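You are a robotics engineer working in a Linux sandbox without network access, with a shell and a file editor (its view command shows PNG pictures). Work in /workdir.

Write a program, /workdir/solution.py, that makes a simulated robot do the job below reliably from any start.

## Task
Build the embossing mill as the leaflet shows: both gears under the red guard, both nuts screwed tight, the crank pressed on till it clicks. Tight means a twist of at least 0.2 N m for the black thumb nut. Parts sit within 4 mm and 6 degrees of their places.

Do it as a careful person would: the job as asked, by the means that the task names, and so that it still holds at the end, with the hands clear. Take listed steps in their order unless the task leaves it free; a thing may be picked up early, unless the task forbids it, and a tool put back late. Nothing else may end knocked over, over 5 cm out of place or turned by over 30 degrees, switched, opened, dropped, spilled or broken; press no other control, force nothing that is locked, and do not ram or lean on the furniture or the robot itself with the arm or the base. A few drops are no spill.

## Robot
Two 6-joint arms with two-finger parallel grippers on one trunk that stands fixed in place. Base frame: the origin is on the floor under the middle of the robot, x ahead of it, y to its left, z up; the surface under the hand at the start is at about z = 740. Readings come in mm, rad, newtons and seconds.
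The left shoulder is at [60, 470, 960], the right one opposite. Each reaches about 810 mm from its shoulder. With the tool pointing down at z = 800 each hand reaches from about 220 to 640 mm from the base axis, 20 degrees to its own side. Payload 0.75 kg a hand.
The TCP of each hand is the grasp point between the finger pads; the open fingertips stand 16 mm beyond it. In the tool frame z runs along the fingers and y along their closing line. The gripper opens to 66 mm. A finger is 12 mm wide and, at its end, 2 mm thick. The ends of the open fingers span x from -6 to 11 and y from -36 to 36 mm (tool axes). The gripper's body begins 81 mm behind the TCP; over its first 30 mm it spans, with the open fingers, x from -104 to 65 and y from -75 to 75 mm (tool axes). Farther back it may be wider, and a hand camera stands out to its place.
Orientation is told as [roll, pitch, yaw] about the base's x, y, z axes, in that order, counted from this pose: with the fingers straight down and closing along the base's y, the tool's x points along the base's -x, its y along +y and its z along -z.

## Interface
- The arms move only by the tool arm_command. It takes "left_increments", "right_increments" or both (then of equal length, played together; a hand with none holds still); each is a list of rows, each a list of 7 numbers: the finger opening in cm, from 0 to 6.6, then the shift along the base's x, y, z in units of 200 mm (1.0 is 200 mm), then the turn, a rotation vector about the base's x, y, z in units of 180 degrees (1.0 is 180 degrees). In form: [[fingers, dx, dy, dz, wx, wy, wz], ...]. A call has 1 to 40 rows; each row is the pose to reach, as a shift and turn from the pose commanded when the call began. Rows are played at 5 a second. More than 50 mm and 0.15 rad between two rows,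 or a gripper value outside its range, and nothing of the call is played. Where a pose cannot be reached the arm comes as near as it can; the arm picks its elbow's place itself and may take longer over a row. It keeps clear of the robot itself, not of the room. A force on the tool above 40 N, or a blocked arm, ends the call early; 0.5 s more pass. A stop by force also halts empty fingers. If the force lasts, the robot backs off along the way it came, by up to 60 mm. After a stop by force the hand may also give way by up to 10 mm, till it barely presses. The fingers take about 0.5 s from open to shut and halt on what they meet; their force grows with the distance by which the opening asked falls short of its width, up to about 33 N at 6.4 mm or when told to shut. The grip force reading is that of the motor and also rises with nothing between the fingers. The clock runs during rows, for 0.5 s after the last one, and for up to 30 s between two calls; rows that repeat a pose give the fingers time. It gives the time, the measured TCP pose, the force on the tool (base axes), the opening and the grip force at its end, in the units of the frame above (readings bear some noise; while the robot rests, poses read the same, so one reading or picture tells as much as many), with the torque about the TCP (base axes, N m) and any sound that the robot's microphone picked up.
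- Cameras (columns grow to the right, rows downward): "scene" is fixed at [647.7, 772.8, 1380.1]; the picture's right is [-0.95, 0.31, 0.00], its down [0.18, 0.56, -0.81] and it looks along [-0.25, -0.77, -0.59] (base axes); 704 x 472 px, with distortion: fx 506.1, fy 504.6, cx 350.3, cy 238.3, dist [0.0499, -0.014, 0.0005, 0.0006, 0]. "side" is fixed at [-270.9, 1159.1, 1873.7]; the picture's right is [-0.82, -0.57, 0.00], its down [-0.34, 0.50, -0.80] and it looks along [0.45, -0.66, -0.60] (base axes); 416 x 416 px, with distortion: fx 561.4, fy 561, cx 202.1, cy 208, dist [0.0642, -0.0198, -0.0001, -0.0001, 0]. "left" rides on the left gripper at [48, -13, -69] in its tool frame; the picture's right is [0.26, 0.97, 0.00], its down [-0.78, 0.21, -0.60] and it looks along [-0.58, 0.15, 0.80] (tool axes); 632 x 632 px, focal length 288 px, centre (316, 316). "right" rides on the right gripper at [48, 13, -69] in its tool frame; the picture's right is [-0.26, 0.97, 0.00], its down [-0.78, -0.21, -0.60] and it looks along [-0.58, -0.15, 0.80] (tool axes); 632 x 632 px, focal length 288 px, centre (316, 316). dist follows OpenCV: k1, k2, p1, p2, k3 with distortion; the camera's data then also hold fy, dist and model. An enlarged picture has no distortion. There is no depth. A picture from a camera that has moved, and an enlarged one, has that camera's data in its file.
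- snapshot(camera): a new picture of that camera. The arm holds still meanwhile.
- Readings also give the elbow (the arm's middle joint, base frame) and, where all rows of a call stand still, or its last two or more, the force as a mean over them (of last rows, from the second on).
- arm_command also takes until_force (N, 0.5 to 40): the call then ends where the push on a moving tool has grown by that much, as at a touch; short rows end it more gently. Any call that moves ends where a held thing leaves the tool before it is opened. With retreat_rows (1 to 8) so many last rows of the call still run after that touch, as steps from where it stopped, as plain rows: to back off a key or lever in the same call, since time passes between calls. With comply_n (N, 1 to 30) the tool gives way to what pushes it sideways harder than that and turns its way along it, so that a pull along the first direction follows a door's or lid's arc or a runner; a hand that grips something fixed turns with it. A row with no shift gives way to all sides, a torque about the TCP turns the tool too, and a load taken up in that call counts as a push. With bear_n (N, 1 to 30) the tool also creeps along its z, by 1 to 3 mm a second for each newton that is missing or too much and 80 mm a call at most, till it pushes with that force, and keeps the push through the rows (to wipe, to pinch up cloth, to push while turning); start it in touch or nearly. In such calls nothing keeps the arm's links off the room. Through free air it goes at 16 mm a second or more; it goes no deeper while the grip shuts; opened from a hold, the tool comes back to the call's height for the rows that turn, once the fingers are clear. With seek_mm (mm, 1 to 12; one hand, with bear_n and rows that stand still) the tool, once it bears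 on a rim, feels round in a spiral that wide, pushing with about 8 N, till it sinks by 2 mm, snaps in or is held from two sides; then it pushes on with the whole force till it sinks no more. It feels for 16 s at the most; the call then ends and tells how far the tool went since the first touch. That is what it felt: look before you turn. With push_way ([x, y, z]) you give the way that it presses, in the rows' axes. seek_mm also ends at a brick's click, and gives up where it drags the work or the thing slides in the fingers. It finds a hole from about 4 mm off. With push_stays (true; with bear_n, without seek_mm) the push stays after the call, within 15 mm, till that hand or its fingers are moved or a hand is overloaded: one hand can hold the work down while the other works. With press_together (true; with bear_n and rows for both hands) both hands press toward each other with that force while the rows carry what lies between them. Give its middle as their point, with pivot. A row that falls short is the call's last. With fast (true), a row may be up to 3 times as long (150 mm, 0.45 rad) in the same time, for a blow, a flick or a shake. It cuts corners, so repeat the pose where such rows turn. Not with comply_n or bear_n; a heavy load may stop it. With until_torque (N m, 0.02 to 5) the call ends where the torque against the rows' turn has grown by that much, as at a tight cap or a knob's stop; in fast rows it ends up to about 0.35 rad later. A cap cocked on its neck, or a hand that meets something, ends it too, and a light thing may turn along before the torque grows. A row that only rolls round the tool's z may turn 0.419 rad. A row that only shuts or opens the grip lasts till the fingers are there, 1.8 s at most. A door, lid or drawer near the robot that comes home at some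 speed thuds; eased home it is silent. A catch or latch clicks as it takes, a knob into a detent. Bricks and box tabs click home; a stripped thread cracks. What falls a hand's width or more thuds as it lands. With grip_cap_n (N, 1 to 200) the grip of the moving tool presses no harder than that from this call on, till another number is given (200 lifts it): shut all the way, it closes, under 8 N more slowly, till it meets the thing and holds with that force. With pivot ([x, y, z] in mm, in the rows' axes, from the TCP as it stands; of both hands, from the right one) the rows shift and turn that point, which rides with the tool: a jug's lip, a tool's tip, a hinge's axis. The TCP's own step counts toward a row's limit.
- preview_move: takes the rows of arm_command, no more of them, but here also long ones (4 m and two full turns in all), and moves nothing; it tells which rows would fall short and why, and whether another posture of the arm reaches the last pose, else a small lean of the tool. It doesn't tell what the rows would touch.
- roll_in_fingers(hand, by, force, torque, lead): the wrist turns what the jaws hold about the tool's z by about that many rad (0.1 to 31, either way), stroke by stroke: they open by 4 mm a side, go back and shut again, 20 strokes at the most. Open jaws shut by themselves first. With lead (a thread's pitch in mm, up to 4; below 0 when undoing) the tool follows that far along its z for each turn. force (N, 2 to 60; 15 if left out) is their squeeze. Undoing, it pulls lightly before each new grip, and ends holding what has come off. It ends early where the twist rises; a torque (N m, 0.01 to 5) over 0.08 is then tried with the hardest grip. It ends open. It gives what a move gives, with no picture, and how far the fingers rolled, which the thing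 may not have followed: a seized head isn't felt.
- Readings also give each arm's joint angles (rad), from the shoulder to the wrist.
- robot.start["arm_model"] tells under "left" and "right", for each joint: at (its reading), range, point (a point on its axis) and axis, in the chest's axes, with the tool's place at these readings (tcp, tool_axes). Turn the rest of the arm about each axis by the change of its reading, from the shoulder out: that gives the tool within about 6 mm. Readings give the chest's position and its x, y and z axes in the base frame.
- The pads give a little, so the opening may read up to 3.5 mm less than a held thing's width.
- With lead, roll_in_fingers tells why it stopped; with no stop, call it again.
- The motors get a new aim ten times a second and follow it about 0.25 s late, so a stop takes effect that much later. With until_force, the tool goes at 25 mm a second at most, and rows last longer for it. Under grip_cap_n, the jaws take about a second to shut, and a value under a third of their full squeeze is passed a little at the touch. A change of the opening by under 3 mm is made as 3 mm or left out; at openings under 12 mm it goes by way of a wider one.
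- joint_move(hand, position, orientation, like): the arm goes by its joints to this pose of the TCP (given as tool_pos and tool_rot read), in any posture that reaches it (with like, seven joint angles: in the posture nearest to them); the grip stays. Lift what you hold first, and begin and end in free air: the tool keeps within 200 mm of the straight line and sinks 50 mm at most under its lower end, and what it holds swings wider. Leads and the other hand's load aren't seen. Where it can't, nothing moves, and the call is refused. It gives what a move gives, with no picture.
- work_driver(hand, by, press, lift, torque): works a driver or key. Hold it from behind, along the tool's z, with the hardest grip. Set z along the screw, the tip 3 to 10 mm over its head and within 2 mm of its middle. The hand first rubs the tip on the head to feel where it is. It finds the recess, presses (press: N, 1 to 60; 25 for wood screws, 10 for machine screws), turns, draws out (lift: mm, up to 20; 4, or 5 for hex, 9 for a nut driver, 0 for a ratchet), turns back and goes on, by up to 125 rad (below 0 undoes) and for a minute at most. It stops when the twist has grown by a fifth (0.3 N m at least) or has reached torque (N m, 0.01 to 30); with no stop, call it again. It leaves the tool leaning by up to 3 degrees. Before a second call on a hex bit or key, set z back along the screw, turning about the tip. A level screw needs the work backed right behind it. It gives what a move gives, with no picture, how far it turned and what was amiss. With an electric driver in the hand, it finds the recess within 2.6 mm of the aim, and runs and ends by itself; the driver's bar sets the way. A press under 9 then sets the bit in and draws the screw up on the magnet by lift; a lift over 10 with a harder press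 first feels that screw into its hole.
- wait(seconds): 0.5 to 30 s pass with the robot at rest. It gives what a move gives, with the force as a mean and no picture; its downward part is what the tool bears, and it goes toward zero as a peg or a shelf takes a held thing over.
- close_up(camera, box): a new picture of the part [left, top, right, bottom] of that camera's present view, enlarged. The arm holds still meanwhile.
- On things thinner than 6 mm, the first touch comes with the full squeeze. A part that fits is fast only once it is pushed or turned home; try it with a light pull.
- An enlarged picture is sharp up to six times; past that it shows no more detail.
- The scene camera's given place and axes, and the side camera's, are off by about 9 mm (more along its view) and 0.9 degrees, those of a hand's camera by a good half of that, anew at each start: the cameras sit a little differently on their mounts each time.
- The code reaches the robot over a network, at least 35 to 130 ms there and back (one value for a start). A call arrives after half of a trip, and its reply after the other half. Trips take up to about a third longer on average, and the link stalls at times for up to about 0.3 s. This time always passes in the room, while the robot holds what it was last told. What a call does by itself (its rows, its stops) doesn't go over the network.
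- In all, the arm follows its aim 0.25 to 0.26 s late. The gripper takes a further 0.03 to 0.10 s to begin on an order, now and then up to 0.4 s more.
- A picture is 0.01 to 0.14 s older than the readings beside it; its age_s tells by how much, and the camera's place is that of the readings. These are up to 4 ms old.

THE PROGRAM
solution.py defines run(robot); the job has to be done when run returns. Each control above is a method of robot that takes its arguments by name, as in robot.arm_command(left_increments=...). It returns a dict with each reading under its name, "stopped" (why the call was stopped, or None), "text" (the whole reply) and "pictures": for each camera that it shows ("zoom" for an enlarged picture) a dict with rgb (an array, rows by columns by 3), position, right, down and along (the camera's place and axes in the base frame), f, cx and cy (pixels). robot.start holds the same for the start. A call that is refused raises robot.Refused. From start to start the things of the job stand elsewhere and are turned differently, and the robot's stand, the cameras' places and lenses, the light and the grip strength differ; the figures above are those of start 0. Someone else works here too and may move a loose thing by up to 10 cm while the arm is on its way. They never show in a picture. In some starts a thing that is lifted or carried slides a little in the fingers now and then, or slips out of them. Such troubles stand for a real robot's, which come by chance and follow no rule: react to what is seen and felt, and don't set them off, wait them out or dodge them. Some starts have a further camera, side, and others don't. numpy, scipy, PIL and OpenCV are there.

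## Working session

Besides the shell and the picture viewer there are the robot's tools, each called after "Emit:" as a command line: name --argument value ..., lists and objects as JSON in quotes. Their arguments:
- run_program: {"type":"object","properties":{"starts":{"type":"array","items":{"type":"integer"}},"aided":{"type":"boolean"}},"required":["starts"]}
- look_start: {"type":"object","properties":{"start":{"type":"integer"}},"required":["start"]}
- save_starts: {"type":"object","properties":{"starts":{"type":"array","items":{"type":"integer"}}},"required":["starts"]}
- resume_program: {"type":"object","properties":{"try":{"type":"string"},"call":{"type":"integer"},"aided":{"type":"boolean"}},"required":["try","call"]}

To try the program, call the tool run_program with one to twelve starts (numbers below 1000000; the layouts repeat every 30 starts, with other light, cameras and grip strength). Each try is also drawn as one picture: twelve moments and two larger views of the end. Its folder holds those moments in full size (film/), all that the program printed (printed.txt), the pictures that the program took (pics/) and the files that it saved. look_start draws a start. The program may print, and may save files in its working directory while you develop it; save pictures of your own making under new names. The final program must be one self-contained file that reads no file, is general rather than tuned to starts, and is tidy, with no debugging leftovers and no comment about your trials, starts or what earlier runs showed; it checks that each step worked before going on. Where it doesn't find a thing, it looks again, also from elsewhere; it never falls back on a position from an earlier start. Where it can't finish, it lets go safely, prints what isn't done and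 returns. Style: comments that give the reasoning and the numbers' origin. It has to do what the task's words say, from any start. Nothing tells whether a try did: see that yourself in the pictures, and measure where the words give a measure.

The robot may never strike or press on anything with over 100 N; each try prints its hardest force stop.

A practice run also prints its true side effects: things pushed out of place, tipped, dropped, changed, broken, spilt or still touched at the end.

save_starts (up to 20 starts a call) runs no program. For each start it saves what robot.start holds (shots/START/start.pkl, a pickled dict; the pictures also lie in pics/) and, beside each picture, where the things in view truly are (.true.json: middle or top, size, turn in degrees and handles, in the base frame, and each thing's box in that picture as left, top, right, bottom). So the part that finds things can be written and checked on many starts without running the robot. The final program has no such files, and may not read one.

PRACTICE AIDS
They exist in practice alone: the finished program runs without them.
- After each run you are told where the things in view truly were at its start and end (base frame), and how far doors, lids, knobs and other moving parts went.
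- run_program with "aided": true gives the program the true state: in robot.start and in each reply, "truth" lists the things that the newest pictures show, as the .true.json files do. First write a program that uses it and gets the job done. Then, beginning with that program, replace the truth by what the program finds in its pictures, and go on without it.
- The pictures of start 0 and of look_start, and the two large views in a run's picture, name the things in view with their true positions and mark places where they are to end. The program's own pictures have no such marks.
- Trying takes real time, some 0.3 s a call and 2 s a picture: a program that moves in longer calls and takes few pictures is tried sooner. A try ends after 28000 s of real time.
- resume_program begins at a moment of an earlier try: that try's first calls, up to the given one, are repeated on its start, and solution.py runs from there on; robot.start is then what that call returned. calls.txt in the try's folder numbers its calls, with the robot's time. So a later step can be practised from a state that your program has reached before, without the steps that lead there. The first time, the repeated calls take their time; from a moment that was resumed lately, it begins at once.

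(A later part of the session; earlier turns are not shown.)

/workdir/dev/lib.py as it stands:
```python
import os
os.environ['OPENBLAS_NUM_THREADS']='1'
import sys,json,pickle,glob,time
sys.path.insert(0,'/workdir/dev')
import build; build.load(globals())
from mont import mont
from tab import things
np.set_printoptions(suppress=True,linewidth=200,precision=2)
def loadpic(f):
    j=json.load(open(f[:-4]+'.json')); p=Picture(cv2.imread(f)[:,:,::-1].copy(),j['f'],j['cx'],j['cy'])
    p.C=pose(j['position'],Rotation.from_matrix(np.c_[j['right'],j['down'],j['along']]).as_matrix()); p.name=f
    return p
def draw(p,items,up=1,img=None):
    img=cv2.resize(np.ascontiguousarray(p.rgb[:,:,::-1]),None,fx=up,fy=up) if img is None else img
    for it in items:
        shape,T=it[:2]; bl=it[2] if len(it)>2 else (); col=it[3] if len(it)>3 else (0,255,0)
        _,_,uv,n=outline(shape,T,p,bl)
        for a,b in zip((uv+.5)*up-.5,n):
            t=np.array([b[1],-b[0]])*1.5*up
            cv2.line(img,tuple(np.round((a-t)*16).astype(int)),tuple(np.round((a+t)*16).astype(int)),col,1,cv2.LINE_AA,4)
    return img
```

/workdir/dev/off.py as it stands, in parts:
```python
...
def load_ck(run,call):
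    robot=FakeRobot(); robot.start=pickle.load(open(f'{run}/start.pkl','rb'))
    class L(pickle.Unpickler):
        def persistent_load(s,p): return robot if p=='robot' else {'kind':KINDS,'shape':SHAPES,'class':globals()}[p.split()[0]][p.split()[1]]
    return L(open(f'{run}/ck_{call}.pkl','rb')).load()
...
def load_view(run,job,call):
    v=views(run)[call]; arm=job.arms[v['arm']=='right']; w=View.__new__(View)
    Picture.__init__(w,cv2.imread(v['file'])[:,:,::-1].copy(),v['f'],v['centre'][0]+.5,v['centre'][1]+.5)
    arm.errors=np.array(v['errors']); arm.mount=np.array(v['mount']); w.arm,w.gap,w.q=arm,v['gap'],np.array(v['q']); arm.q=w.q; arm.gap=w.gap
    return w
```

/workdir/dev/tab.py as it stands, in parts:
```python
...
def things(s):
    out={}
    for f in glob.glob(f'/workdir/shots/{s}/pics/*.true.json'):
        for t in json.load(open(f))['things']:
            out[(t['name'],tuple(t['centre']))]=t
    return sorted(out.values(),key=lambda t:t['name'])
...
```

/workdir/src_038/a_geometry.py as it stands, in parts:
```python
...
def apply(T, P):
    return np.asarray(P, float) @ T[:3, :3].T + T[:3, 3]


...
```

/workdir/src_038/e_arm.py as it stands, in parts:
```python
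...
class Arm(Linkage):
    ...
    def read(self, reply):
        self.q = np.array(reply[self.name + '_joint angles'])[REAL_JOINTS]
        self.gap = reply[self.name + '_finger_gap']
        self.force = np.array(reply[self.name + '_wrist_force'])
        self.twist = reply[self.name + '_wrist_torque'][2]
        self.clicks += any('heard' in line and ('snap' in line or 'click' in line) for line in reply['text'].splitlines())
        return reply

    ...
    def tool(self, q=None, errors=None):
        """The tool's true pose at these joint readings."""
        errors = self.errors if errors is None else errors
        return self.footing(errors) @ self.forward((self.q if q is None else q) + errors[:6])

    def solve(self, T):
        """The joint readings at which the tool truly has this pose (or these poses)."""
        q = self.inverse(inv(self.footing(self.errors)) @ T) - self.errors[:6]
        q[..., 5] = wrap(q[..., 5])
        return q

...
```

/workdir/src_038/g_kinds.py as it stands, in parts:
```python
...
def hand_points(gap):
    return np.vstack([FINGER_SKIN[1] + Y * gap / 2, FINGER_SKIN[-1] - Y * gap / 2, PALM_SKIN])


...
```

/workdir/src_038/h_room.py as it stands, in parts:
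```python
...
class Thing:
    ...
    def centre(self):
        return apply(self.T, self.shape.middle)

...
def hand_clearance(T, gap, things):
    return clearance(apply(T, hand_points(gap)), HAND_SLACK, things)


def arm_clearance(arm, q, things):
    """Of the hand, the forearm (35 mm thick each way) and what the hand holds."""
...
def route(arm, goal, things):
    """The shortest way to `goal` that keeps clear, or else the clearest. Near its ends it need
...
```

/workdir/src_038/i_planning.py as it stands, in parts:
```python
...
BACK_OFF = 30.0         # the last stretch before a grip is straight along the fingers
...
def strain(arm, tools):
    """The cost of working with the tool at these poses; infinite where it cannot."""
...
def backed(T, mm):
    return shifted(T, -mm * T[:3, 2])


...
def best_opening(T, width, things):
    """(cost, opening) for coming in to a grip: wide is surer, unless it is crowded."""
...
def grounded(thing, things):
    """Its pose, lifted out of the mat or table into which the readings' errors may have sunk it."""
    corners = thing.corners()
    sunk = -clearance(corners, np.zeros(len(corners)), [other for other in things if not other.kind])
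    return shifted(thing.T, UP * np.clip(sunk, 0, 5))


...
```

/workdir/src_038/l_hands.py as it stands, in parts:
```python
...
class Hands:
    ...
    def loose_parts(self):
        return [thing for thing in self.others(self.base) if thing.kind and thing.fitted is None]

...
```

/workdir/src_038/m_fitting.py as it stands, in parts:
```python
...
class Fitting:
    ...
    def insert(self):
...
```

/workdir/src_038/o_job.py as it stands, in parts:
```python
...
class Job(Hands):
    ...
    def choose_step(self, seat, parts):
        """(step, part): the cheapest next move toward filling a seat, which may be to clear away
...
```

View /tmp/a.png

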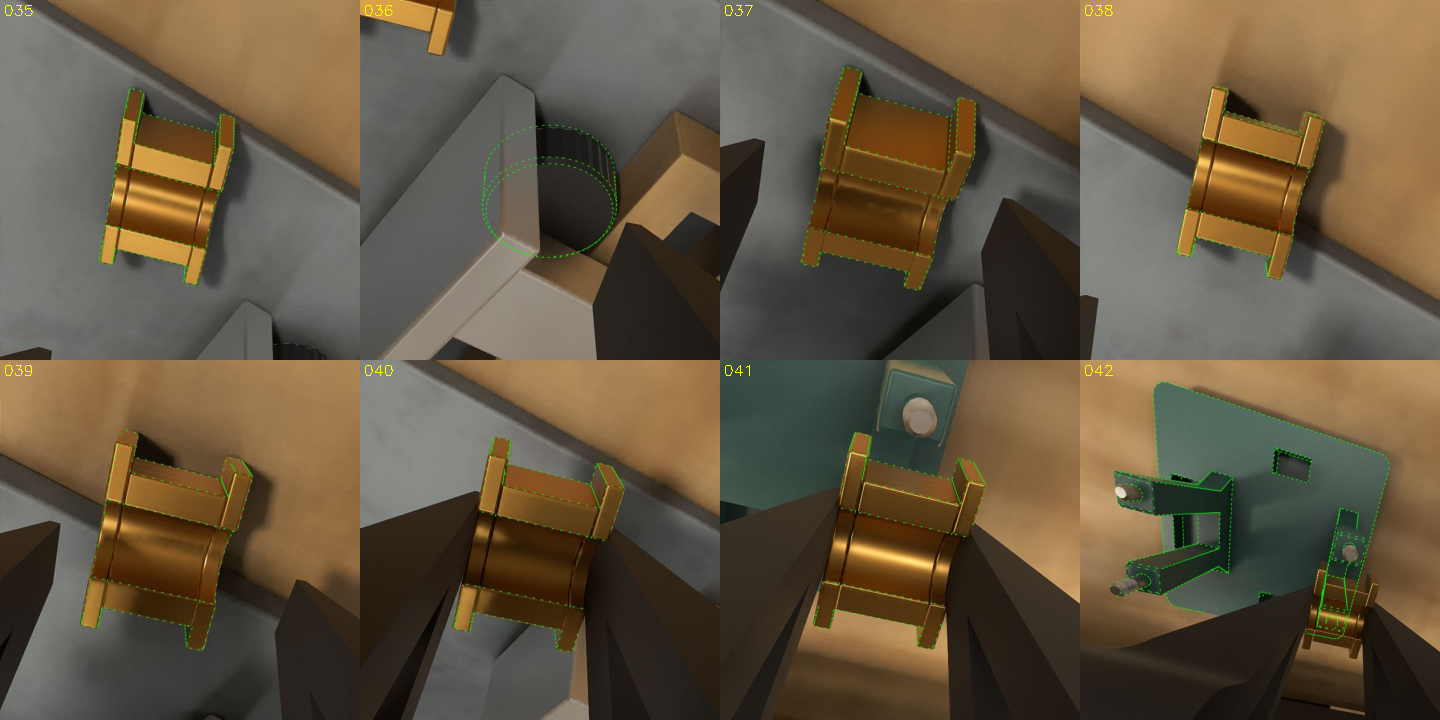

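```bash
cd /workdir && awk '$1>=91 && $1<=189' runs/038_start223/log.txt | grep -E "CLEAR|pull |PLACE|SAID|travel" | cut -c1-130 | head -40; ls runs/038_start223/film | head -20;  awk '$1>=1892 && $1<=2300' runs/038_start223/log.txt | grep -E -A1 "FOUND|PLAN" | cut -c1-150 | head -40
```

```text
91 CLEAR spacer 2.0 left [300.0 320.0 755.5] 
92 travel [-0.9  0.7 -0.3] [ 0.4  2.2 -5.0 -2.3  1.7  2.4]  
100 travel [-1.1  2.2 -1.9] [ 4.1 -4.2 -3.7  0.6  0.9  2.5]  
106 PLACE [ 537.9  -23.4 -118.9] 671.77 
106 pull right [44.0  0.0] [-9.7 -2.6] 11 11 47.8 22.5 
109 travel [ 0.6 -0.6 -0.5] [ 0.9  1.3 -5.0  1.0  7.5  2.5]  
122 PLACE [ 473.0  -54.9 -139.7] 595.3 
122 pull right [44.0  0.0] [-9.7 -2.6] 2 2 47.8 11.25 
123 travel [0.4 0.1 0.5] [ 0.9  0.1  1.3 -1.1 -0.3 -0.0]  
133 PLACE [ 462.0  -59.4 -142.4] 580.97 
133 pull left [-44.0   0.0] [-8.7  5.0] 22 22 13.4 22.5 
136 travel [-0.4 -2.1 -0.8] [-4.0 -5.1  6.2  5.1  0.8 -8.1]  
150 PLACE [ 390.8    1.9 -104.7] 252.48 
150 pull right [44.0  0.0] [-8.7 -5.0] 3 3 47.8 11.25 
153 travel [-1.2 -0.1  2.2] [-1.6  8.4 -7.5 -0.3  3.9 -1.4]  
163 PLACE [ 373.5  -12.5 -112.0] 241.63 
163 pull left [-44.0   0.0] [-8.7  5.0] 10 10 47.8 11.25 
166 travel [-0.2  0.9  1.4] [ 0.4  4.6 -3.1  1.4 -1.7 -1.7]  
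178 PLACE [330.4  34.3 -81.7] 63.28 
178 pull left [44.0  0.0] [-9.7 -2.6] 2 2 47.8 11.25 
179 travel [ 0.1 -0.2 -0.1] [-0.5 -0.1 -0.3  1.2  1.5  0.2]  
189 PLACE [318.3  28.2 -88.0] 12.54 
00_0s.png
01_94s.png
02_206s.png
03_296s.png
04_459s.png
05_701s.png
06_1090s.png
07_1434s.png
08_1771s.png
09_2076s.png
10_2555s.png
11_3054s.png
1981 FOUND 
1981 PLAN nut 0.26 left True [605.5 339.6 756.5] [-44.0 -18.0 114.3] 
1984 travel [ 0.8 -2.6 -1.7] [-3.7 -7.0  7.3 -1.2  1.2 -2.2]  
--
2064 PLAN guard 7.55 left False [631.1 116.5 753.5] [294.3 191.1 749.4] 
2065 travel [ 1.7 -2.2 -0.8] [-0.9 -8.3 11.2  1.7  2.4  1.3]  
--
2079 PLAN guard 3.69 left True [341.4 209.1 748.6] [-66.3   0.0   4.8] 
2080 travel [-1.8  0.1  1.0] [-0.4  5.7 -9.3 -1.9  0.8  2.1]  
--
2105 PLAN table 1.37 left True [301.6 319.7 766.1] [ 0.0 50.0  4.8] 
2106 travel [ 0.5  1.0 -0.1] [ 1.6 -0.9  0.4  4.5 -1.1 -7.1]  
--
2132 PLAN table 6.19 left False [331.9 449.7 753.4] [300.0 348.8 746.5] 
2133 travel [-1.8  1.6 -1.4] [ 3.9 -3.0 -3.4  3.2 -0.8  1.7]  
--
2147 PLAN table 4.12 left False [300.7 320.0 753.0] [300.0 320.0 740.0] 
2148 travel [-0.3  1.8  0.0] [ 2.2  0.1 -3.0  0.3 -2.9  1.6]  
--
2162 PLAN table 1.03 left True [301.1 320.1 766.6] [  0.0 -50.0   4.8] 
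2163 travel [ 0.6 -0.1 -0.2] [ 1.3 -1.3  0.4 -0.7  2.6  1.1]  
--
2190 PLAN crank 4.68 right False [ 595.2 -373.2  751.7] [ 284.8 -200.9  750.0] 
2193 travel [ 0.6 -0.4  3.1] [ 1.7  6.5 -1.0 -1.6 -0.0  2.2]  
--
2207 PLAN crank 1.15 right True [ 279.7 -240.4  748.1] [61.0  0.0 80.4] 
2208 travel [-0.6 -0.3 -0.9] [-1.5 -2.2 -0.9  2.4  0.3 -5.2]  
```

View /workdir/runs/038_start223/film.png

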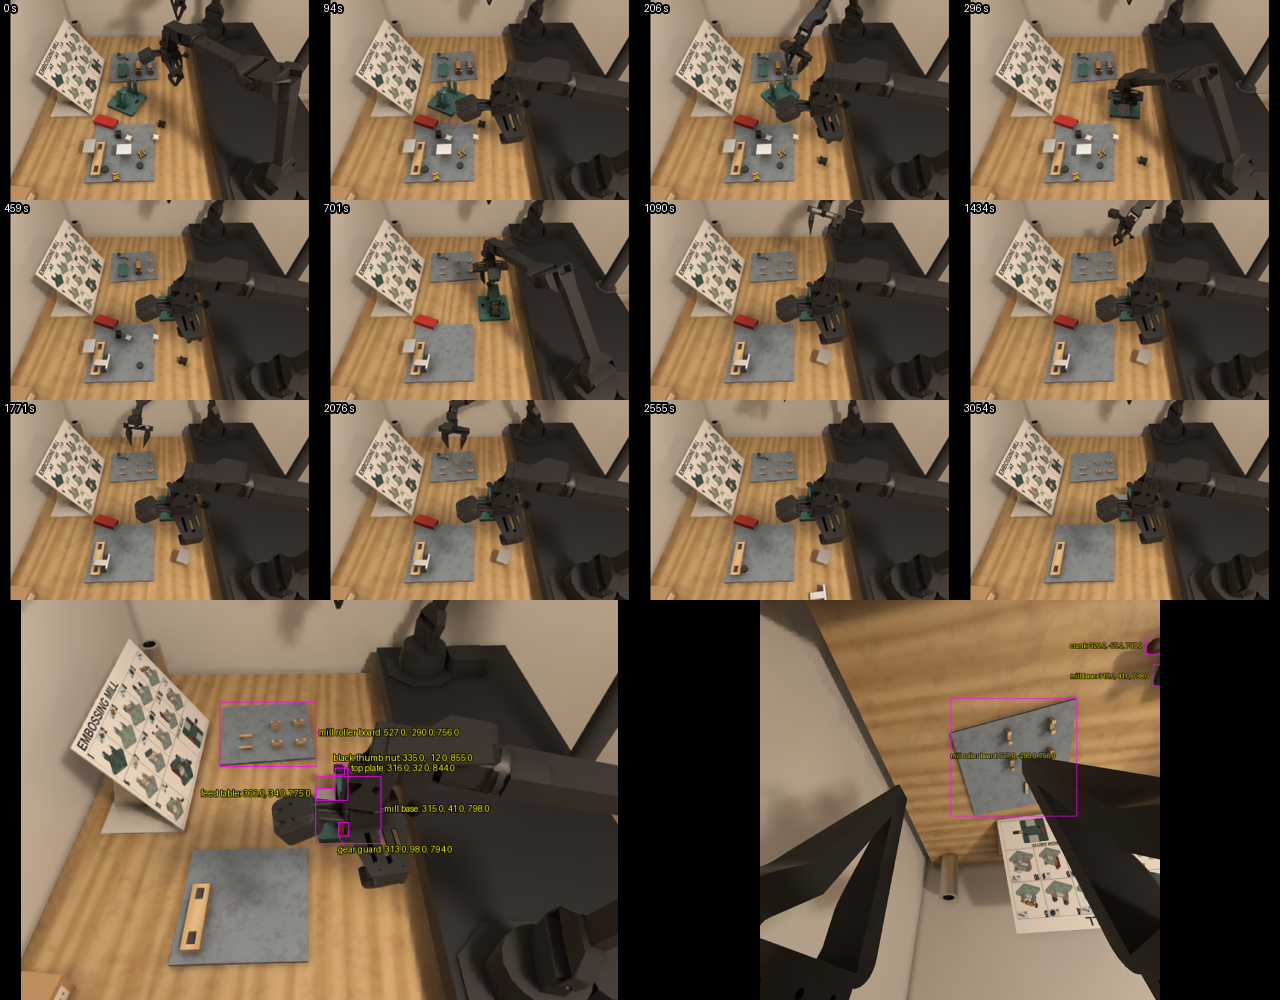

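```bash
cd /workdir && cat src/h_room.py && cat src/e_arm.py
```

```text
# ----------------------------------------------------------------------------------------
# The room: where things are, and how the hands keep clear of them.
# ----------------------------------------------------------------------------------------

STAND_X, STAND_Z = 175.0, 845.0     # the robot's own stand juts out over the table this far
BACK_X, WALL_Y = 820.0, -600.0      # beyond these stand the leaflet's top and the walls
SHELF = (390.0, 535.0, 1125.0)      # the near upper corner of the shelf unit left of the table
MAT_Z, HOLDER_Z = TABLE_Z + 8, TABLE_Z + 22
STAND = Shape([box((40, STAND_X), (-250, 250), (TABLE_Z, STAND_Z))], (), 100.0)
FAR = 20.0                          # clearances above this are all the same to us


class Thing:
    """A part or a fixture; `cov` is how well its pose is known."""

    def __init__(self, shape, T, kind=None, cov=None):
        self.shape, self.T, self.kind, self.cov = shape, T, kind, cov
        self.fitted = None          # its pose in the mill's frame, once it is in the mill
        self.origin = T             # where it was last picked up
        self.lost = False           # it was not seen where it should be
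        self.sureness = 0.0         # log odds that it is not end for end
        self.balked = []            # the ways in which it did not follow a shove
        self.failed = []            # the hand's turns in grips of it that came to nothing

    def centre(self):
        return apply(self.T, self.shape.middle)

    def corners(self):
        return apply(self.T, self.shape.corners)


def furniture_clearance(P):
    x, y, z = P[..., 0], P[..., 1], P[..., 2]
    return np.minimum.reduce([z - TABLE_Z, BACK_X - x, y - WALL_Y, np.maximum(x - STAND_X, z - STAND_Z),
                              np.maximum.reduce([SHELF[0] - x, SHELF[1] - y, z - SHELF[2]])])


def on_table(points, things):
    """Which points are well within the table, whose left end lies about 200 mm beyond the mats."""
    y = np.vstack([thing.corners() for thing in things if not thing.kind] + [STAND.corners])[:, 1]
    return (points[..., 1] < y.max() + 130) & (points[..., 1] > y.min())


def clearance(points, slack, things):
    """The least room between these points (less each one's slack) and the things or furniture."""
    least = min((furniture_clearance(points) - slack).min(), FAR)
    low, high = points.min(0) - FAR, points.max(0) + FAR
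    for thing in things:
        centre, shape = thing.centre(), thing.shape
        if norm(centre - centre.clip(low, high)) < shape.radius:
            P = apply(inv(thing.T), points)
            near = (np.maximum(shape.low - P, P - shape.high).max(1) < least + slack)
            if near.any():
                least = min(least, (shape.distance(P[near]) - slack[near]).min())
    return float(least)


def hand_clearance(T, gap, things):
    return clearance(apply(T, hand_points(gap)), HAND_SLACK, things)


def arm_clearance(arm, q, things):
    """Of the hand, the forearm (35 mm thick each way) and what the hand holds."""
    T = arm.tool(q)
    elbow, wrist = arm.frames(q)[2][2:4]
    points = [apply(T, hand_points(arm.gap)), np.linspace(elbow, wrist, 12)]
    if arm.held:
        points.append(apply(T @ arm.hold, arm.held.shape.skin))
    slack = np.r_[HAND_SLACK, [35.0] * 12, np.zeros(len(points[-1]) if arm.held else 0)]
    return clearance(np.vstack(points), slack, [thing for thing in things if thing is not arm.held])


def raised(q, angle):
    """The shoulder lifts the hand, and the wrist keeps it level as far as its range goes."""
    return q + np.array([0, -angle, 0, 0, min(angle * np.cos(q[3]), max(2.05 - q[4], 0)), 0])


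def climb(arm, q, top):
    """Readings that take the hand up to this height: straight up at first, if it reaches, and
    then by the shoulder, which gives about 450 mm for each radian."""
    T = arm.tool(q)
    above = arm.solve(shifted(T, UP * min(top - T[2, 3], 70)))
    stops = [above] if above[2] > 0.4 and above[4] < 2.1 and abs(above - q).max() < 0.6 else [q]
    return stops + [raised(stops[0], (top - arm.tool(stops[0])[2, 3]) / 450)]


def sidestep(arm, q, things):
    """Readings up to 40 mm to one side, where there is the most room."""
    steps = arm.solve(np.array([shifted(arm.tool(q), np.r_[way, 15]) for way in circle(40.0, sides=8)]))
    return max([q] + [step for step in steps if abs(step - q).max() < 0.5], key=lambda step: arm_clearance(arm, step, things))


def ways(arm, goal, things):
    """Series of joint readings that lead to `goal`, the shorter ones first."""
    yield [goal]
    for aside in (False, True):
        first, last = (sidestep(arm, q, things) if aside else q for q in (arm.q, goal))
        for inward, rise in itertools.product((False, True), (40, 90, 160, 230)):
            top = max(arm.tool()[2, 3], arm.tool(goal)[2, 3]) + rise
            up, down = [first] + climb(arm, first, top), climb(arm, last, top)[::-1] + [last]
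            # A wrist that turns sweeps wide, and has the most room over the middle of the table.
            waist = max(first[0], last[0], 0.6)
            yield up + [np.r_[waist, q[1:]] for q in (up[-1], down[0]) if inward] + down + [goal]


def route(arm, goal, things):
    """The shortest way to `goal` that keeps clear, or else the clearest. Near its ends it need
    not be much clearer than they are."""
    ends = [(q, arm_clearance(arm, q, things)) for q in (arm.q, goal)]
    least, clearest = FAR - 10, None
    for stops in ways(arm, goal, things):
        short = 0.0
        for q in np.vstack([np.linspace(a, b, int(4 * arm.row_size(a, b)) + 2)[1:] for a, b in zip([arm.q] + stops, stops)]):
            needed = min(FAR - 2, *(room - 1 + 10 * max(arm.row_size(q, end) - 1.5, 0) for end, room in ends))
            short = max(short, needed - arm_clearance(arm, q, things))
            if short > least:
                break
        if short < least - 1 or short == 0:
            least, clearest = short, stops
        if least < 1.5:
            break
    if least > 0: note('   NARROW', least, [room for _, room in ends])
    if not clearest:
        raise Setback('there is no clear way')
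    return clearest


CELL, CORNER, CELLS = 2.0, np.array([100.0, -650.0]), (400, 650)     # a grid over the table
GROUND_POINTS = np.insert(np.indices(CELLS).transpose(1, 2, 0) * CELL + CORNER, 2, MAT_Z, 2)


def ground_mask(groups):
    """The cells within the outline of any of these groups of points, seen from above."""
    mask = np.zeros(CELLS, np.uint8)
    for points in groups:
        cells = ((points[:, 1::-1] - CORNER[::-1]) / CELL).round().astype(np.int32)
        cv2.fillConvexPoly(mask, cv2.convexHull(cells), 1)
    return mask > 0


def at_cells(grid, points):
    cells = ((points[..., :2] - CORNER) / CELL).round().astype(int).clip(0, np.array(CELLS) - 1)
    return grid[cells[..., 0], cells[..., 1]]


class Ground:
    """How far each point of the table is from the nearest of these things."""

    def __init__(self, things):
        free = ~ground_mask(thing.corners() for thing in things)
        self.distances = cv2.distanceTransform(free.astype(np.uint8), cv2.DIST_L2, 5).clip(0, 1000) * CELL

    def room(self, points):
        return at_cells(self.distances, points)
# ----------------------------------------------------------------------------------------
# One arm: its linkage, what its readings get wrong, and its moves.
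# ----------------------------------------------------------------------------------------

REAL_JOINTS = [0, 1, 3, 4, 5, 6]            # the third of the seven readings is a fixed joint
UPPER_ARM = np.array([59.5, 0, 300.0])      # link lengths as in robot.start["arm_model"]
FOREARM, HAND_LENGTH = 300.0, 199.8
DOWN = np.diag([-1.0, 1.0, -1.0])           # the tool's axes at roll, pitch and yaw 0


class Linkage:
    def __init__(self, name, start):
        model = start['arm_model'][name]
        self.sign = -1 if name == 'left' else 1
        self.shoulder = np.add(start['chest position'], model['point'][1]).round()
        self.low, self.high = np.array(model['range'])[REAL_JOINTS].T

    def frames(self, q):
        """The tool's pose, with each joint's axis and a point on it."""
        s = self.sign
        R1 = rot_z(s * q[0])
        R2 = R1 @ rot_y(q[1])
        R3 = R2 @ rot_y(q[2])
        R4 = R3 @ rot_z(s * q[3])
        R6 = R4 @ rot_y(q[4]) @ rot_z(s * q[5])
        elbow = self.shoulder + R2 @ UPPER_ARM
        wrist = elbow + FOREARM * R3[:, 2]
        axes = np.array([s * UP, R1[:, 1], R1[:, 1], s * R3[:, 2], R4[:, 1], s * R6[:, 2]])
        points = np.array([self.shoulder, self.shoulder, elbow, wrist, wrist, wrist])
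        return pose(wrist + HAND_LENGTH * R6[:, 2], R6), axes, points

    def forward(self, q):
        return self.frames(q)[0]

    def inverse(self, T):
        """Joint angles (elbow up) for one pose or a stack of them; nan where it is too far."""
        R, w = T[..., :3, :3], T[..., :3, 3] - HAND_LENGTH * T[..., :3, 2] - self.shoulder
        upper, offset = norm(UPPER_ARM), np.arctan2(UPPER_ARM[0], UPPER_ARM[2])
        cosine = ((w * w).sum(-1) - upper ** 2 - FOREARM ** 2) / (2 * upper * FOREARM)
        bend = np.arccos(np.where(abs(cosine) <= 1, cosine, np.nan))
        heading = np.arctan2(w[..., 1], w[..., 0])
        lift = (np.arctan2(np.hypot(w[..., 0], w[..., 1]), w[..., 2]) - offset
                - np.arctan2(FOREARM * np.sin(bend), upper + FOREARM * np.cos(bend)))
        pitch = lift + bend + offset
        c, s = np.cos(heading), np.sin(heading)
        forearm = np.stack([np.stack([c * np.cos(pitch), s * np.cos(pitch), -np.sin(pitch)], -1),
                            np.stack([-s, c, 0 * c], -1),
                            np.stack([c * np.sin(pitch), s * np.sin(pitch), np.cos(pitch)], -1)], -2)
        M = forearm @ R
        return np.stack([self.sign * heading, lift, bend + offset, self.sign * np.arctan2(M[..., 1, 2], M[..., 0, 2]),
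                         np.arccos(M[..., 2, 2].clip(-1, 1)), self.sign * np.arctan2(M[..., 2, 1], -M[..., 2, 0])], -1)


# The joints' springiness (N m per rad), from how far the tool gives under known pushes.
STIFFNESS = np.array([170.0, 300.0, 500.0, 100.0, 300.0, 30.0])
# What the readings get wrong, as standard deviations over many pictures of a standing thing:
# six joint zeros (rad), the shoulder's place (mm) and its lean about x and y (rad).
READING_ERRORS = np.array([0.015, 0.007, 0.007, 0.065, 0.04, 0.035, 8, 8, 2, 0.006, 0.006])
ENCODER_NOISE = 0.0006          # rad: 4096 counts a turn, read to three decimals
ROW_MM, ROW_RAD = 46.0, 0.14    # just under the limits between two rows


def camera_pose(data):
    return pose(data['position'], Rotation.from_matrix(np.c_[data['right'], data['down'], data['along']]).as_matrix())


class Setback(Exception):
    """A step did not work out; the job looks again and plans anew."""


class Arm(Linkage):
    def __init__(self, robot, name):
        super().__init__(name, robot.start)
        self.robot, self.name = robot, name
        self.errors = np.zeros(11)
        self.held = self.hold = None    # the thing in the fingers, and its pose in the tool's frame
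        self.resistance = np.zeros(3)   # N, a force on the tool that the next move has to overcome
        self.hold_score = 0.0           # how well that pose fitted the last picture of it
        self.opening, self.squeeze = FULL_GAP, 200      # what is asked of the fingers
        self.trim = np.zeros(6)         # what the model of the joints' lag has missed of late
        self.clicks = 0                 # how often a catch was heard while this arm moved
        self.stalls = 0                 # how often it was stopped while it pulled the base
        self.read(robot.start)
        self.aim = self.q - self.lag(self.q, 0)
        self.adrift = False             # since a stop, the command is only known to some millimetres
        self.pictures = 0
        self.mount = self.told_mount = inv(self.forward(self.q)) @ camera_pose(robot.start['pictures'][name])

    def read(self, reply):
        self.q = np.array(reply[self.name + '_joint angles'])[REAL_JOINTS]
        self.gap = reply[self.name + '_finger_gap']
        self.force = np.array(reply[self.name + '_wrist_force'])
        self.twist = reply[self.name + '_wrist_torque'][2]
        self.clicks += any('heard' in line and ('snap' in line or 'click' in line) for line in reply['text'].splitlines())
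        return reply

    def read_picture(self, data):
        """A picture comes without joint readings, but its camera's told place gives them away.
        Where the robot reckons that camera to sit on the hand is averaged over all pictures."""
        told = camera_pose(data)
        self.pictures += 1
        self.told_mount = nudge(self.told_mount, change(self.told_mount, inv(self.forward(self.q)) @ told) / self.pictures)
        q = self.inverse(told @ inv(self.told_mount))
        if not np.isnan(q).any():       # as it can be with the arm stretched
            self.q = self.q + wrap(q - self.q)

    # --- where the hand truly is ---

    def footing(self, errors):
        R = rot_x(errors[9]) @ rot_y(errors[10])
        return pose(self.shoulder + errors[6:9] - R @ self.shoulder, R)

    def tool(self, q=None, errors=None):
        """The tool's true pose at these joint readings."""
        errors = self.errors if errors is None else errors
        return self.footing(errors) @ self.forward((self.q if q is None else q) + errors[:6])

    def solve(self, T):
        """The joint readings at which the tool truly has this pose (or these poses)."""
        q = self.inverse(inv(self.footing(self.errors)) @ T) - self.errors[:6]
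        q[..., 5] = wrap(q[..., 5])
        return q

    # --- moving ---

    def lag(self, q, way):
        """Reading minus command for joints at rest after moving `way` (-1 to 1 for each).

        The numbers are fitted to free moves: a sag with the weight on each joint, and a band
        of friction that the joint has to be pulled across whenever it turns round.
        """
        T, axes, points = self.frames(q)
        elbow, wrist = points[2], points[3]
        masses = ((0.8, 0.35 * self.shoulder + 0.65 * elbow, 1), (0.73, 0.475 * elbow + 0.525 * wrist, 2),
                  (0.715, apply(T, (-7, 0, -117)), 5))
        own = sum(np.cross(at - points, -9.81e-3 * kg * UP) * (np.arange(6) <= last)[:, None] for kg, at, last in masses)
        own = (own * axes).sum(1)
        load = self.resistance - UP * (self.held.kind.weight if self.held else 0.0)
        held = (np.cross(T[:3, 3] - points, load / 1000) * axes).sum(1)
        sag = np.array([0, 2.75 + 3.3 * own[1], 6, 13 * own[3], 0, 0]) / 1000 + held / STIFFNESS
        band = np.array([2.7, 10.0 + 1.8 * (own[1] + held[1]), 6.5, 2.5, 4.2, 3.0]) / 1000
        return sag - band * way + self.trim

    def play(self, aims, **options):
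        """Sends joint commands as rows. Gives the reason of a stop, or None."""
        for first in range(0, len(aims), 40):
            start = self.forward(self.aim)
            steps = [change(start, self.forward(aim)) for aim in aims[first:first + 40]]
            rows = [[self.opening / 10, *(d[:3] / 200), *(d[3:] / np.pi)] for d in steps]
            reply = self.read(self.robot.arm_command(**{self.name + '_increments': rows}, **options))
            self.aim = aims[first:first + 40][-1]
            if reply['stopped']:
                self.aim, self.adrift = self.q.copy(), True
                return reply['stopped']
        return None

    def row_size(self, a, b):
        """How many rows it takes at the least from one joint command to the next."""
        d = change(self.forward(a), self.forward(b))
        return max(norm(d[:3]) / ROW_MM, norm(d[3:]) / ROW_RAD, abs(b - a).max() / 0.2)

    def follow(self, path, hold=2, fast=False, ease=1, **options):
        """Goes through these joint readings, a row for each (`ease` rows for the first), leading
        each joint by its lag."""
        if np.isnan(path).any():
            raise Setback('out of reach')
        aims, at, way = [], self.q, np.zeros(6)
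        for q in path:
            moves = abs(q - at) > 0.001
            way, at = np.where(moves, np.sign(q - at), way), np.where(moves, q, at)
            aim = (q - self.lag(q, way)).clip(self.low + 0.02, self.high - 0.02)
            before = aims[-1] if aims else self.aim
            size = sum(self.row_size(before + (aim - before) * t, before + (aim - before) * (t + 0.5)) for t in (0, 0.5))
            n = int(size / (3 if fast else 1) * 1.05) + (1 if aims else ease)
            aims += [before + (aim - before) * (k + 1) / n for k in range(n)]
        # A joint left at the edge of its band would creep on, so the command ends in the middle.
        aims += [aims[-1]] * hold + [(path[-1] - self.lag(path[-1], 0)).clip(self.low + 0.02, self.high - 0.02)]
        return self.play(aims, fast=fast, **options)

    def retrim(self, q):
        """After a move through free air to `q`. A third of the miss is bias, the rest is chance."""
        if not self.adrift:
            self.trim = (self.trim + (self.q - q) / 3).clip(-0.02, 0.02)

    def swing(self, goals, fast=False):
        """Goes by the joints through these readings, easing in and out."""
        stops = [self.q] + list(goals)
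        knots = np.r_[0, np.cumsum([sum(self.row_size(a + (b - a) * t, a + (b - a) * (t + 0.25)) for t in np.arange(4) / 4)
                                    for a, b in zip(stops, stops[1:])])]
        n = int(knots[-1] / (2.2 if fast else 0.8)) + 2
        t = np.arange(1, n + 1) / n
        along = knots[-1] * (t - 0.04 * np.sin(2 * np.pi * t))
        return self.follow(np.array([np.interp(along, knots, column) for column in np.transpose(stops)]).T, fast=fast)

    def line(self, T, step_mm=15.0, start=None):
        """Joint readings along the straight line to pose T."""
        start = self.tool() if start is None else start
        d = change(start, T)
        n = int(max(norm(d[:3]) / step_mm, norm(d[3:]) / 0.1)) + 1
        path = self.solve(np.array([nudge(start, d * (k + 1) / n) for k in range(n)]))
        path[:, 5] = self.q[5] + np.cumsum(wrap(np.diff(np.r_[self.q[5], path[:, 5]])))
        return path

    def settle(self, T, mm, tries=2):
        """Goes straight to T, and steps again till the readings are that near. Gives the miss."""
        for _ in range(tries):
            path = self.line(T)
            stopped = self.follow(path)
            miss = change(self.tool(), T)
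            if norm(miss[:3]) < 8:
                self.retrim(path[-1])
            note('settle', miss[:3], miss[3:] / DEG, (self.q - self.solve(T)) * 1000, stopped or '')
            if stopped or (norm(miss[:3]) < mm and norm(miss[3:]) < 0.01 * mm):
                break
        return miss

    def sway(self, point, shifts):
        """Moves a point that rides with the tool by these few millimetres, one after the other.

        A shoulder that turns round misses by up to 5 mm in height. So it always goes on down, the
        elbow rests, and the waist and the wrist do the rest: the tool turns by a degree or two.
        """
        _, axes, points = self.frames(self.q + self.errors[:6])
        path = [self.q]
        for shift in shifts:
            effect = np.vstack([np.cross(axes, point - points).T, 40 * axes.T]) * (1, 1, 0, 1, 1, 1)
            step = np.linalg.pinv(effect)[:, :3] @ shift
            if step[1] < 0.0015:
                effect[2] = effect[:, 1] = 0
                step = np.linalg.pinv(effect)[:, :3] @ shift
                step[1] = 0.0015
            path += list(np.linspace(path[-1], path[-1] + step, int(norm(shift) / 2) + 2)[1:])
        return self.follow(path[1:])

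    def grip(self, opening, newtons=200):
        """Opens or shuts the fingers; 200 N stands for their full squeeze."""
        options = {} if newtons == self.squeeze else {'grip_cap_n': newtons}
        self.opening, self.squeeze = opening, newtons
        if self.play([self.aim] * 2, **options):        # a stop halts the fingers, too
            self.rest()
            self.play([self.aim] * 2)

    def rest(self):
        """Sets the command anew to where the arm is: stops and feeling moves leave it unknown."""
        self.jump(self.q - self.lag(self.q, 0))

    def jump(self, aim):
        """Lets the robot go by its own path to a joint command."""
        self.aim, self.adrift, T = aim, False, self.forward(aim)
        angles = Rotation.from_matrix(T[:3, :3] @ DOWN).as_euler('xyz')
        self.read(self.robot.joint_move(hand=self.name, position=list(T[:3, 3]), orientation=list(angles),
                                        like=list(np.insert(self.aim, 2, 0))))
```

```bash
cd /workdir && cat > /tmp/r1.py <<'E'
exec(open('/workdir/dev/off.py').read())
job=load_ck('runs/038_start223',189)
seat=job.seats[1]; parts=[p for p in job.loose_parts() if p.kind is seat.kind]
step,part=job.choose_step(seat,parts); arm=step.arm
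others=job.others(part); T=grounded(part,others)@part.kind.grips[step.grip]
arm.opening=best_opening(T,part.kind.widths[step.grip],others)[1]; print(arm.opening,arm.gap,T.round(2))
for back in (75,50,BACK_OFF):
    start=backed(T,back)
    if np.isfinite(strain(arm,start[None])[0]) and all(hand_clearance(backed(T,b),arm.opening,others)>3 for b in np.arange(back,BACK_OFF,-15)): break
print(back,start[:3,3],arm.tool()[:3,3])
goal=arm.solve(start); stops=route(arm,goal,job.things); print(len(stops))
tabs=[t for t in job.things if t.kind and t.kind.name=='table']; print([t.centre() for t in tabs])
for a,b in zip([arm.q]+stops,stops):
    for q in np.linspace(a,b,12): print(arm.tool(q)[:3,3].round(), round(arm_clearance(arm,q,job.things),1), round(arm_clearance(arm,q,tabs[:1]),1), (q).round(2))
E
python3 /tmp/r1.py; grep -n "" runs/038_start223/calls.txt | sed -n 189,193p | cut -c1-250; ls runs/038_start223/pics | grep -E "^(17[0-9]|18[0-9]|19[0-2])" | grep png
```

```text
34.8 63.5 [[  0.25  -0.97   0.04 558.17]
 [ -0.95  -0.26  -0.18 381.97]
 [  0.18   0.    -0.98 768.67]
 [  0.     0.     0.     1.  ]]
50 [556.04 390.86 817.83] [318.14   2.19 874.04]
7
[array([534.18, 290.58, 772.47]), array([668.38, 270.02, 774.4 ])]
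[318.   2. 874.] 14.9 20.0 [ 1.06  0.59  1.34  0.04  1.02 -0.66]
[321.   5. 875.] 16.4 20.0 [ 1.05  0.59  1.34  0.04  1.03 -0.67]
[324.   7. 877.] 16.6 20.0 [ 1.04  0.59  1.35  0.04  1.03 -0.67]
[326.  10. 878.] 18.2 20.0 [ 1.04  0.58  1.35  0.04  1.03 -0.68]
[329.  12. 880.] 19.9 20.0 [ 1.03  0.58  1.35  0.04  1.03 -0.69]
[331.  15. 881.] 20.0 20.0 [ 1.02  0.57  1.36  0.04  1.04 -0.7 ]
[334.  17. 882.] 20.0 20.0 [ 1.01  0.57  1.36  0.04  1.04 -0.7 ]
[337.  20. 884.] 20.0 20.0 [ 1.01  0.56  1.36  0.04  1.04 -0.71]
[339.  23. 885.] 20.0 20.0 [ 1.    0.56  1.36  0.05  1.04 -0.72]
[342.  25. 886.] 20.0 20.0 [ 0.99  0.56  1.37  0.05  1.04 -0.73]
[344.  28. 888.] 20.0 20.0 [ 0.99  0.55  1.37  0.05  1.05 -0.73]
[346.  30. 889.] 20.0 20.0 [ 0.98  0.55  1.37  0.05  1.05 -0.74]
[346.  30. 889.] 20.0 20.0 [ 0.98  0.55  1.37  0.05  1.05 -0.74]
[346.  30. 891.] 20.0 20.0 [ 0.98  0.54  1.37  0.05  1.06 -0.74]
[346.  30. 894.] 20.0 20.0 [ 0.98  0.54  1.36  0.05  1.06 -0.74]
[346.  30. 896.] 20.0 20.0 [ 0.98  0.54  1.36  0.05  1.07 -0.74]
[347.  30. 898.] 20.0 20.0 [ 0.98  0.54  1.36  0.05  1.07 -0.74]
[347.  30. 900.] 20.0 20.0 [ 0.98  0.53  1.35  0.05  1.08 -0.74]
[347.  30. 903.] 20.0 20.0 [ 0.98  0.53  1.35  0.05  1.09 -0.74]
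[347.  30. 905.] 20.0 20.0 [ 0.98  0.53  1.35  0.05  1.09 -0.74]
[346.  30. 907.] 20.0 20.0 [ 0.98  0.53  1.34  0.05  1.1  -0.74]
[346.  30. 909.] 20.0 20.0 [ 0.98  0.52  1.34  0.05  1.1  -0.73]
[346.  30. 912.] 20.0 20.0 [ 0.98  0.52  1.33  0.05  1.11 -0.73]
[346.  30. 914.] 20.0 20.0 [ 0.98  0.52  1.33  0.04  1.12 -0.73]
[346.  30. 914.] 20.0 20.0 [ 0.98  0.52  1.33  0.04  1.12 -0.73]
[346.  30. 914.] 20.0 20.0 [ 0.98  0.52  1.33  0.04  1.12 -0.73]
[346.  30. 914.] 20.0 20.0 [ 0.98  0.52  1.33  0.04  1.12 -0.73]
[346.  30. 914.] 20.0 20.0 [ 0.98  0.52  1.33  0.04  1.12 -0.73]
[346.  30. 914.] 20.0 20.0 [ 0.98  0.52  1.33  0.04  1.12 -0.73]
[346.  30. 914.] 20.0 20.0 [ 0.98  0.52  1.33  0.04  1.12 -0.73]
[346.  30. 914.] 20.0 20.0 [ 0.98  0.52  1.33  0.04  1.12 -0.73]
[346.  30. 914.] 20.0 20.0 [ 0.98  0.52  1.33  0.04  1.12 -0.73]
[346.  30. 914.] 20.0 20.0 [ 0.98  0.52  1.33  0.04  1.12 -0.73]
[346.  30. 914.] 20.0 20.0 [ 0.98  0.52  1.33  0.04  1.12 -0.73]
[346.  30. 914.] 20.0 20.0 [ 0.98  0.52  1.33  0.04  1.12 -0.73]
[346.  30. 914.] 20.0 20.0 [ 0.98  0.52  1.33  0.04  1.12 -0.73]
[346.  30. 914.] 20.0 20.0 [ 0.98  0.52  1.33  0.04  1.12 -0.73]
[374.  55. 914.] 20.0 20.0 [ 0.91  0.51  1.35  0.05  1.12 -0.5 ]
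[400.  81. 914.] 20.0 20.0 [ 0.83  0.5   1.37  0.06  1.12 -0.27]
[423. 109. 914.] 20.0 20.0 [ 0.76  0.49  1.38  0.06  1.13 -0.04]
[444. 138. 914.] 20.0 20.0 [0.69 0.48 1.4  0.07 1.13 0.19]
[463. 168. 914.] 20.0 20.0 [0.61 0.47 1.42 0.08 1.13 0.42]
[479. 199. 914.] 20.0 20.0 [0.54 0.46 1.43 0.08 1.13 0.65]
[493. 231. 914.] 20.0 20.0 [0.47 0.45 1.45 0.09 1.14 0.88]
[505. 264. 914.] 20.0 20.0 [0.39 0.43 1.47 0.1  1.14 1.11]
[514. 297. 914.] 20.0 20.0 [0.32 0.42 1.48 0.1  1.14 1.34]
[520. 330. 914.] 20.0 20.0 [0.25 0.41 1.5  0.11 1.14 1.57]
[524. 363. 914.] 20.0 20.0 [0.18 0.4  1.52 0.11 1.15 1.8 ]
[524. 363. 914.] 20.0 20.0 [0.18 0.4  1.52 0.11 1.15 1.8 ]
[524. 363. 913.] 20.0 20.0 [0.18 0.41 1.52 0.11 1.14 1.8 ]
[525. 363. 912.] 20.0 20.0 [0.18 0.41 1.52 0.11 1.14 1.8 ]
[525. 363. 911.] 20.0 20.0 [0.18 0.41 1.52 0.11 1.14 1.8 ]
[525. 363. 910.] 20.0 20.0 [0.18 0.41 1.52 0.11 1.14 1.8 ]
[526. 363. 909.] 20.0 20.0 [0.18 0.41 1.52 0.11 1.14 1.8 ]
[526. 363. 908.] 20.0 20.0 [0.18 0.42 1.52 0.11 1.13 1.8 ]
[526. 363. 907.] 20.0 20.0 [0.18 0.42 1.52 0.11 1.13 1.8 ]
[527. 363. 906.] 20.0 20.0 [0.18 0.42 1.52 0.11 1.13 1.8 ]
[527. 363. 905.] 20.0 20.0 [0.18 0.42 1.52 0.11 1.13 1.8 ]
[527. 363. 904.] 20.0 20.0 [0.18 0.43 1.52 0.11 1.12 1.8 ]
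[528. 363. 903.] 20.0 20.0 [0.18 0.43 1.52 0.11 1.12 1.8 ]
[528. 363. 903.] 20.0 20.0 [0.18 0.43 1.52 0.11 1.12 1.8 ]
[528. 362. 896.] 20.0 20.0 [0.18 0.44 1.52 0.12 1.11 1.8 ]
[529. 362. 890.] 20.0 20.0 [0.18 0.45 1.53 0.12 1.09 1.79]
[529. 362. 884.] 20.0 20.0 [0.18 0.46 1.54 0.12 1.07 1.79]
[529. 362. 877.] 20.0 20.0 [0.18 0.47 1.55 0.12 1.06 1.78]
[529. 362. 871.] 20.0 20.0 [0.18 0.48 1.55 0.12 1.04 1.78]
[529. 362. 864.] 20.0 20.0 [0.18 0.49 1.56 0.13 1.02 1.78]
[529. 362. 858.] 20.0 20.0 [0.18 0.49 1.57 0.13 1.01 1.77]
[529. 362. 852.] 20.0 20.0 [0.18 0.5  1.58 0.13 0.99 1.77]
[529. 362. 845.] 20.0 20.0 [0.17 0.51 1.58 0.13 0.97 1.77]
[528. 362. 839.] 20.0 20.0 [0.17 0.52 1.59 0.13 0.96 1.76]
[528. 363. 833.] 20.0 20.0 [0.17 0.53 1.6  0.14 0.94 1.76]
[528. 363. 833.] 20.0 20.0 [0.17 0.53 1.6  0.14 0.94 1.76]
[530. 365. 832.] 20.0 20.0 [0.17 0.54 1.59 0.14 0.94 1.75]
[533. 367. 830.] 20.0 20.0 [0.16 0.55 1.58 0.14 0.95 1.75]
[536. 370. 829.] 20.0 20.0 [0.16 0.56 1.57 0.14 0.95 1.74]
[538. 372. 828.] 20.0 20.0 [0.15 0.57 1.56 0.14 0.95 1.73]
[541. 375. 826.] 20.0 20.0 [0.14 0.58 1.55 0.14 0.95 1.73]
[544. 378. 825.] 20.0 20.0 [0.14 0.59 1.53 0.14 0.96 1.72]
[546. 380. 824.] 18.1 18.1 [0.13 0.59 1.52 0.14 0.96 1.72]
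[549. 383. 822.] 15.4 15.4 [0.13 0.6  1.51 0.14 0.96 1.71]
[551. 385. 821.] 12.8 12.8 [0.12 0.61 1.5  0.14 0.97 1.71]
[554. 388. 819.] 10.1 10.1 [0.11 0.62 1.49 0.14 0.97 1.7 ]
[556. 391. 818.] 7.3 7.3 [0.11 0.63 1.48 0.14 0.97 1.69]
189:189 324.9 s close_up
190:190 327.7 s arm_command
191:191 327.8 s close_up
192:192 328.1 s close_up
193:193 330.5 s arm_command
1700_zoom.png
1701_zoom.png
1702_zoom.png
1703_zoom.png
1704_zoom.png
1706_right.png
1707_zoom.png
1708_zoom.png
1709_zoom.png
1710_zoom.png
1711_zoom.png
1713_right.png
1714_zoom.png
1715_zoom.png
1717_right.png
1718_zoom.png
1719_zoom.png
1721_right.png
1722_zoom.png
1723_zoom.png
1724_zoom.png
1725_zoom.png
1726_zoom.png
1727_zoom.png
1728_zoom.png
1732_zoom.png
1736_left.png
1737_zoom.png
1738_zoom.png
1739_zoom.png
1740_zoom.png
1742_left.png
1743_zoom.png
1744_zoom.png
1745_zoom.png
1746_zoom.png
1748_left.png
1749_zoom.png
174_zoom.png
1750_zoom.png
1752_left.png
1753_zoom.png
1755_left.png
1756_zoom.png
1757_zoom.png
1759_left.png
1760_zoom.png
1761_zoom.png
1762_zoom.png
1764_left.png
1765_zoom.png
1769_right.png
1770_zoom.png
1772_right.png
1773_zoom.png
1774_zoom.png
1776_right.png
1777_zoom.png
1778_zoom.png
1779_zoom.png
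1780_zoom.png
1781_zoom.png
1783_right.png
1784_zoom.png
1785_zoom.png
1790_left.png
1791_zoom.png
1792_zoom.png
1793_zoom.png
1794_zoom.png
1796_left.png
1797_zoom.png
1798_zoom.png
179_zoom.png
1802_right.png
1803_zoom.png
1804_zoom.png
1805_zoom.png
1806_zoom.png
1807_zoom.png
1809_right.png
1810_zoom.png
1811_zoom.png
1812_zoom.png
1813_zoom.png
1814_zoom.png
1816_right.png
1817_zoom.png
1818_zoom.png
1819_zoom.png
1820_zoom.png
1821_zoom.png
1822_zoom.png
1824_right.png
1825_zoom.png
1826_zoom.png
1830_left.png
1831_zoom.png
1833_left.png
1834_zoom.png
1835_zoom.png
1836_zoom.png
1838_left.png
1839_zoom.png
1841_left.png
1842_zoom.png
1843_zoom.png
1845_left.png
1846_zoom.png
1847_zoom.png
1848_zoom.png
184_zoom.png
1850_left.png
1851_zoom.png
1855_right.png
1856_zoom.png
1857_zoom.png
1859_right.png
1860_zoom.png
1861_zoom.png
1862_zoom.png
1864_right.png
1865_zoom.png
1866_zoom.png
1867_zoom.png
1868_zoom.png
1869_zoom.png
1871_right.png
1872_zoom.png
1873_zoom.png
1877_left.png
1878_zoom.png
1879_zoom.png
1880_zoom.png
1882_left.png
1883_zoom.png
1884_zoom.png
1885_zoom.png
1886_zoom.png
188_zoom.png
1891_right.png
1892_zoom.png
1893_zoom.png
1895_right.png
1896_zoom.png
1897_zoom.png
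1898_zoom.png
1899_zoom.png
1900_zoom.png
1901_zoom.png
1903_right.png
1904_zoom.png
1905_zoom.png
1906_zoom.png
1907_zoom.png
1908_zoom.png
1909_zoom.png
1911_right.png
1912_zoom.png
1913_zoom.png
1915_right.png
1916_zoom.png
1917_zoom.png
1918_zoom.png
1920_right.png
1921_zoom.png
1927_zoom.png
```

```bash
cd /workdir && cat > /tmp/r2.py <<'E'
exec(open('/workdir/dev/off.py').read())
job=load_ck('runs/038_start223',189)
seat=job.seats[1]; parts=[p for p in job.loose_parts() if p.kind is seat.kind]
step,part=job.choose_step(seat,parts); print(step.cost,step.grip,step.goal[:3,3],seat.T[:3,3])
v=load_view('runs/038_start223',job,191); arm=v.arm; print(v.q,arm.tool().round(2), arm.gap)
for t in job.things:
    c=arm_clearance(arm,arm.q,[t])
    if c<20: print(t.kind and t.kind.name,c)
P=apply(arm.tool(),hand_points(arm.gap)); print(P.min(0),P.max(0))
E
python3 /tmp/r2.py; grep -n "def hand_points" -A22 src/c_models.py; python3 - <<'E'
import sys; sys.path.insert(0,'/workdir/dev')
from tab import things
for s in (13,0,1): print([(t['name'],t['centre'],t['size']) for t in things(s) if 'shelf' in t['name'] or 'cab' in t['name']], set(t['name'] for t in things(s)))
E
```

```text
0.18158926054408733 31 [-44.    0.   42.4] [-44.    0.   42.4]
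[ 0.11  0.58  1.44  0.13  1.05 -1.44] [[ -0.24   0.97   0.06 562.92]
 [  0.95   0.25  -0.18 391.47]
 [ -0.19   0.02  -0.98 855.13]
 [  0.     0.     0.     1.  ]] 34.6
[476.33 302.78 837.13] [ 636.2   477.64 1079.7 ]
[] {'gear guard', 'black spacer bearing', 'crank', 'bronze bearing', 'black thumb nut', 'mill base', 'engraved brass roller', 'white top bearing', 'feed table', 'plain steel roller', 'top plate'}
[] {'gear guard', 'black spacer bearing', 'crank', 'bronze bearing', 'black thumb nut', 'mill base', 'engraved brass roller', 'white top bearing', 'feed table', 'plain steel roller', 'top plate'}
[] {'gear guard', 'black spacer bearing', 'crank', 'bronze bearing', 'black thumb nut', 'mill base', 'engraved brass roller', 'white top bearing', 'feed table', 'plain steel roller', 'top plate'}
```

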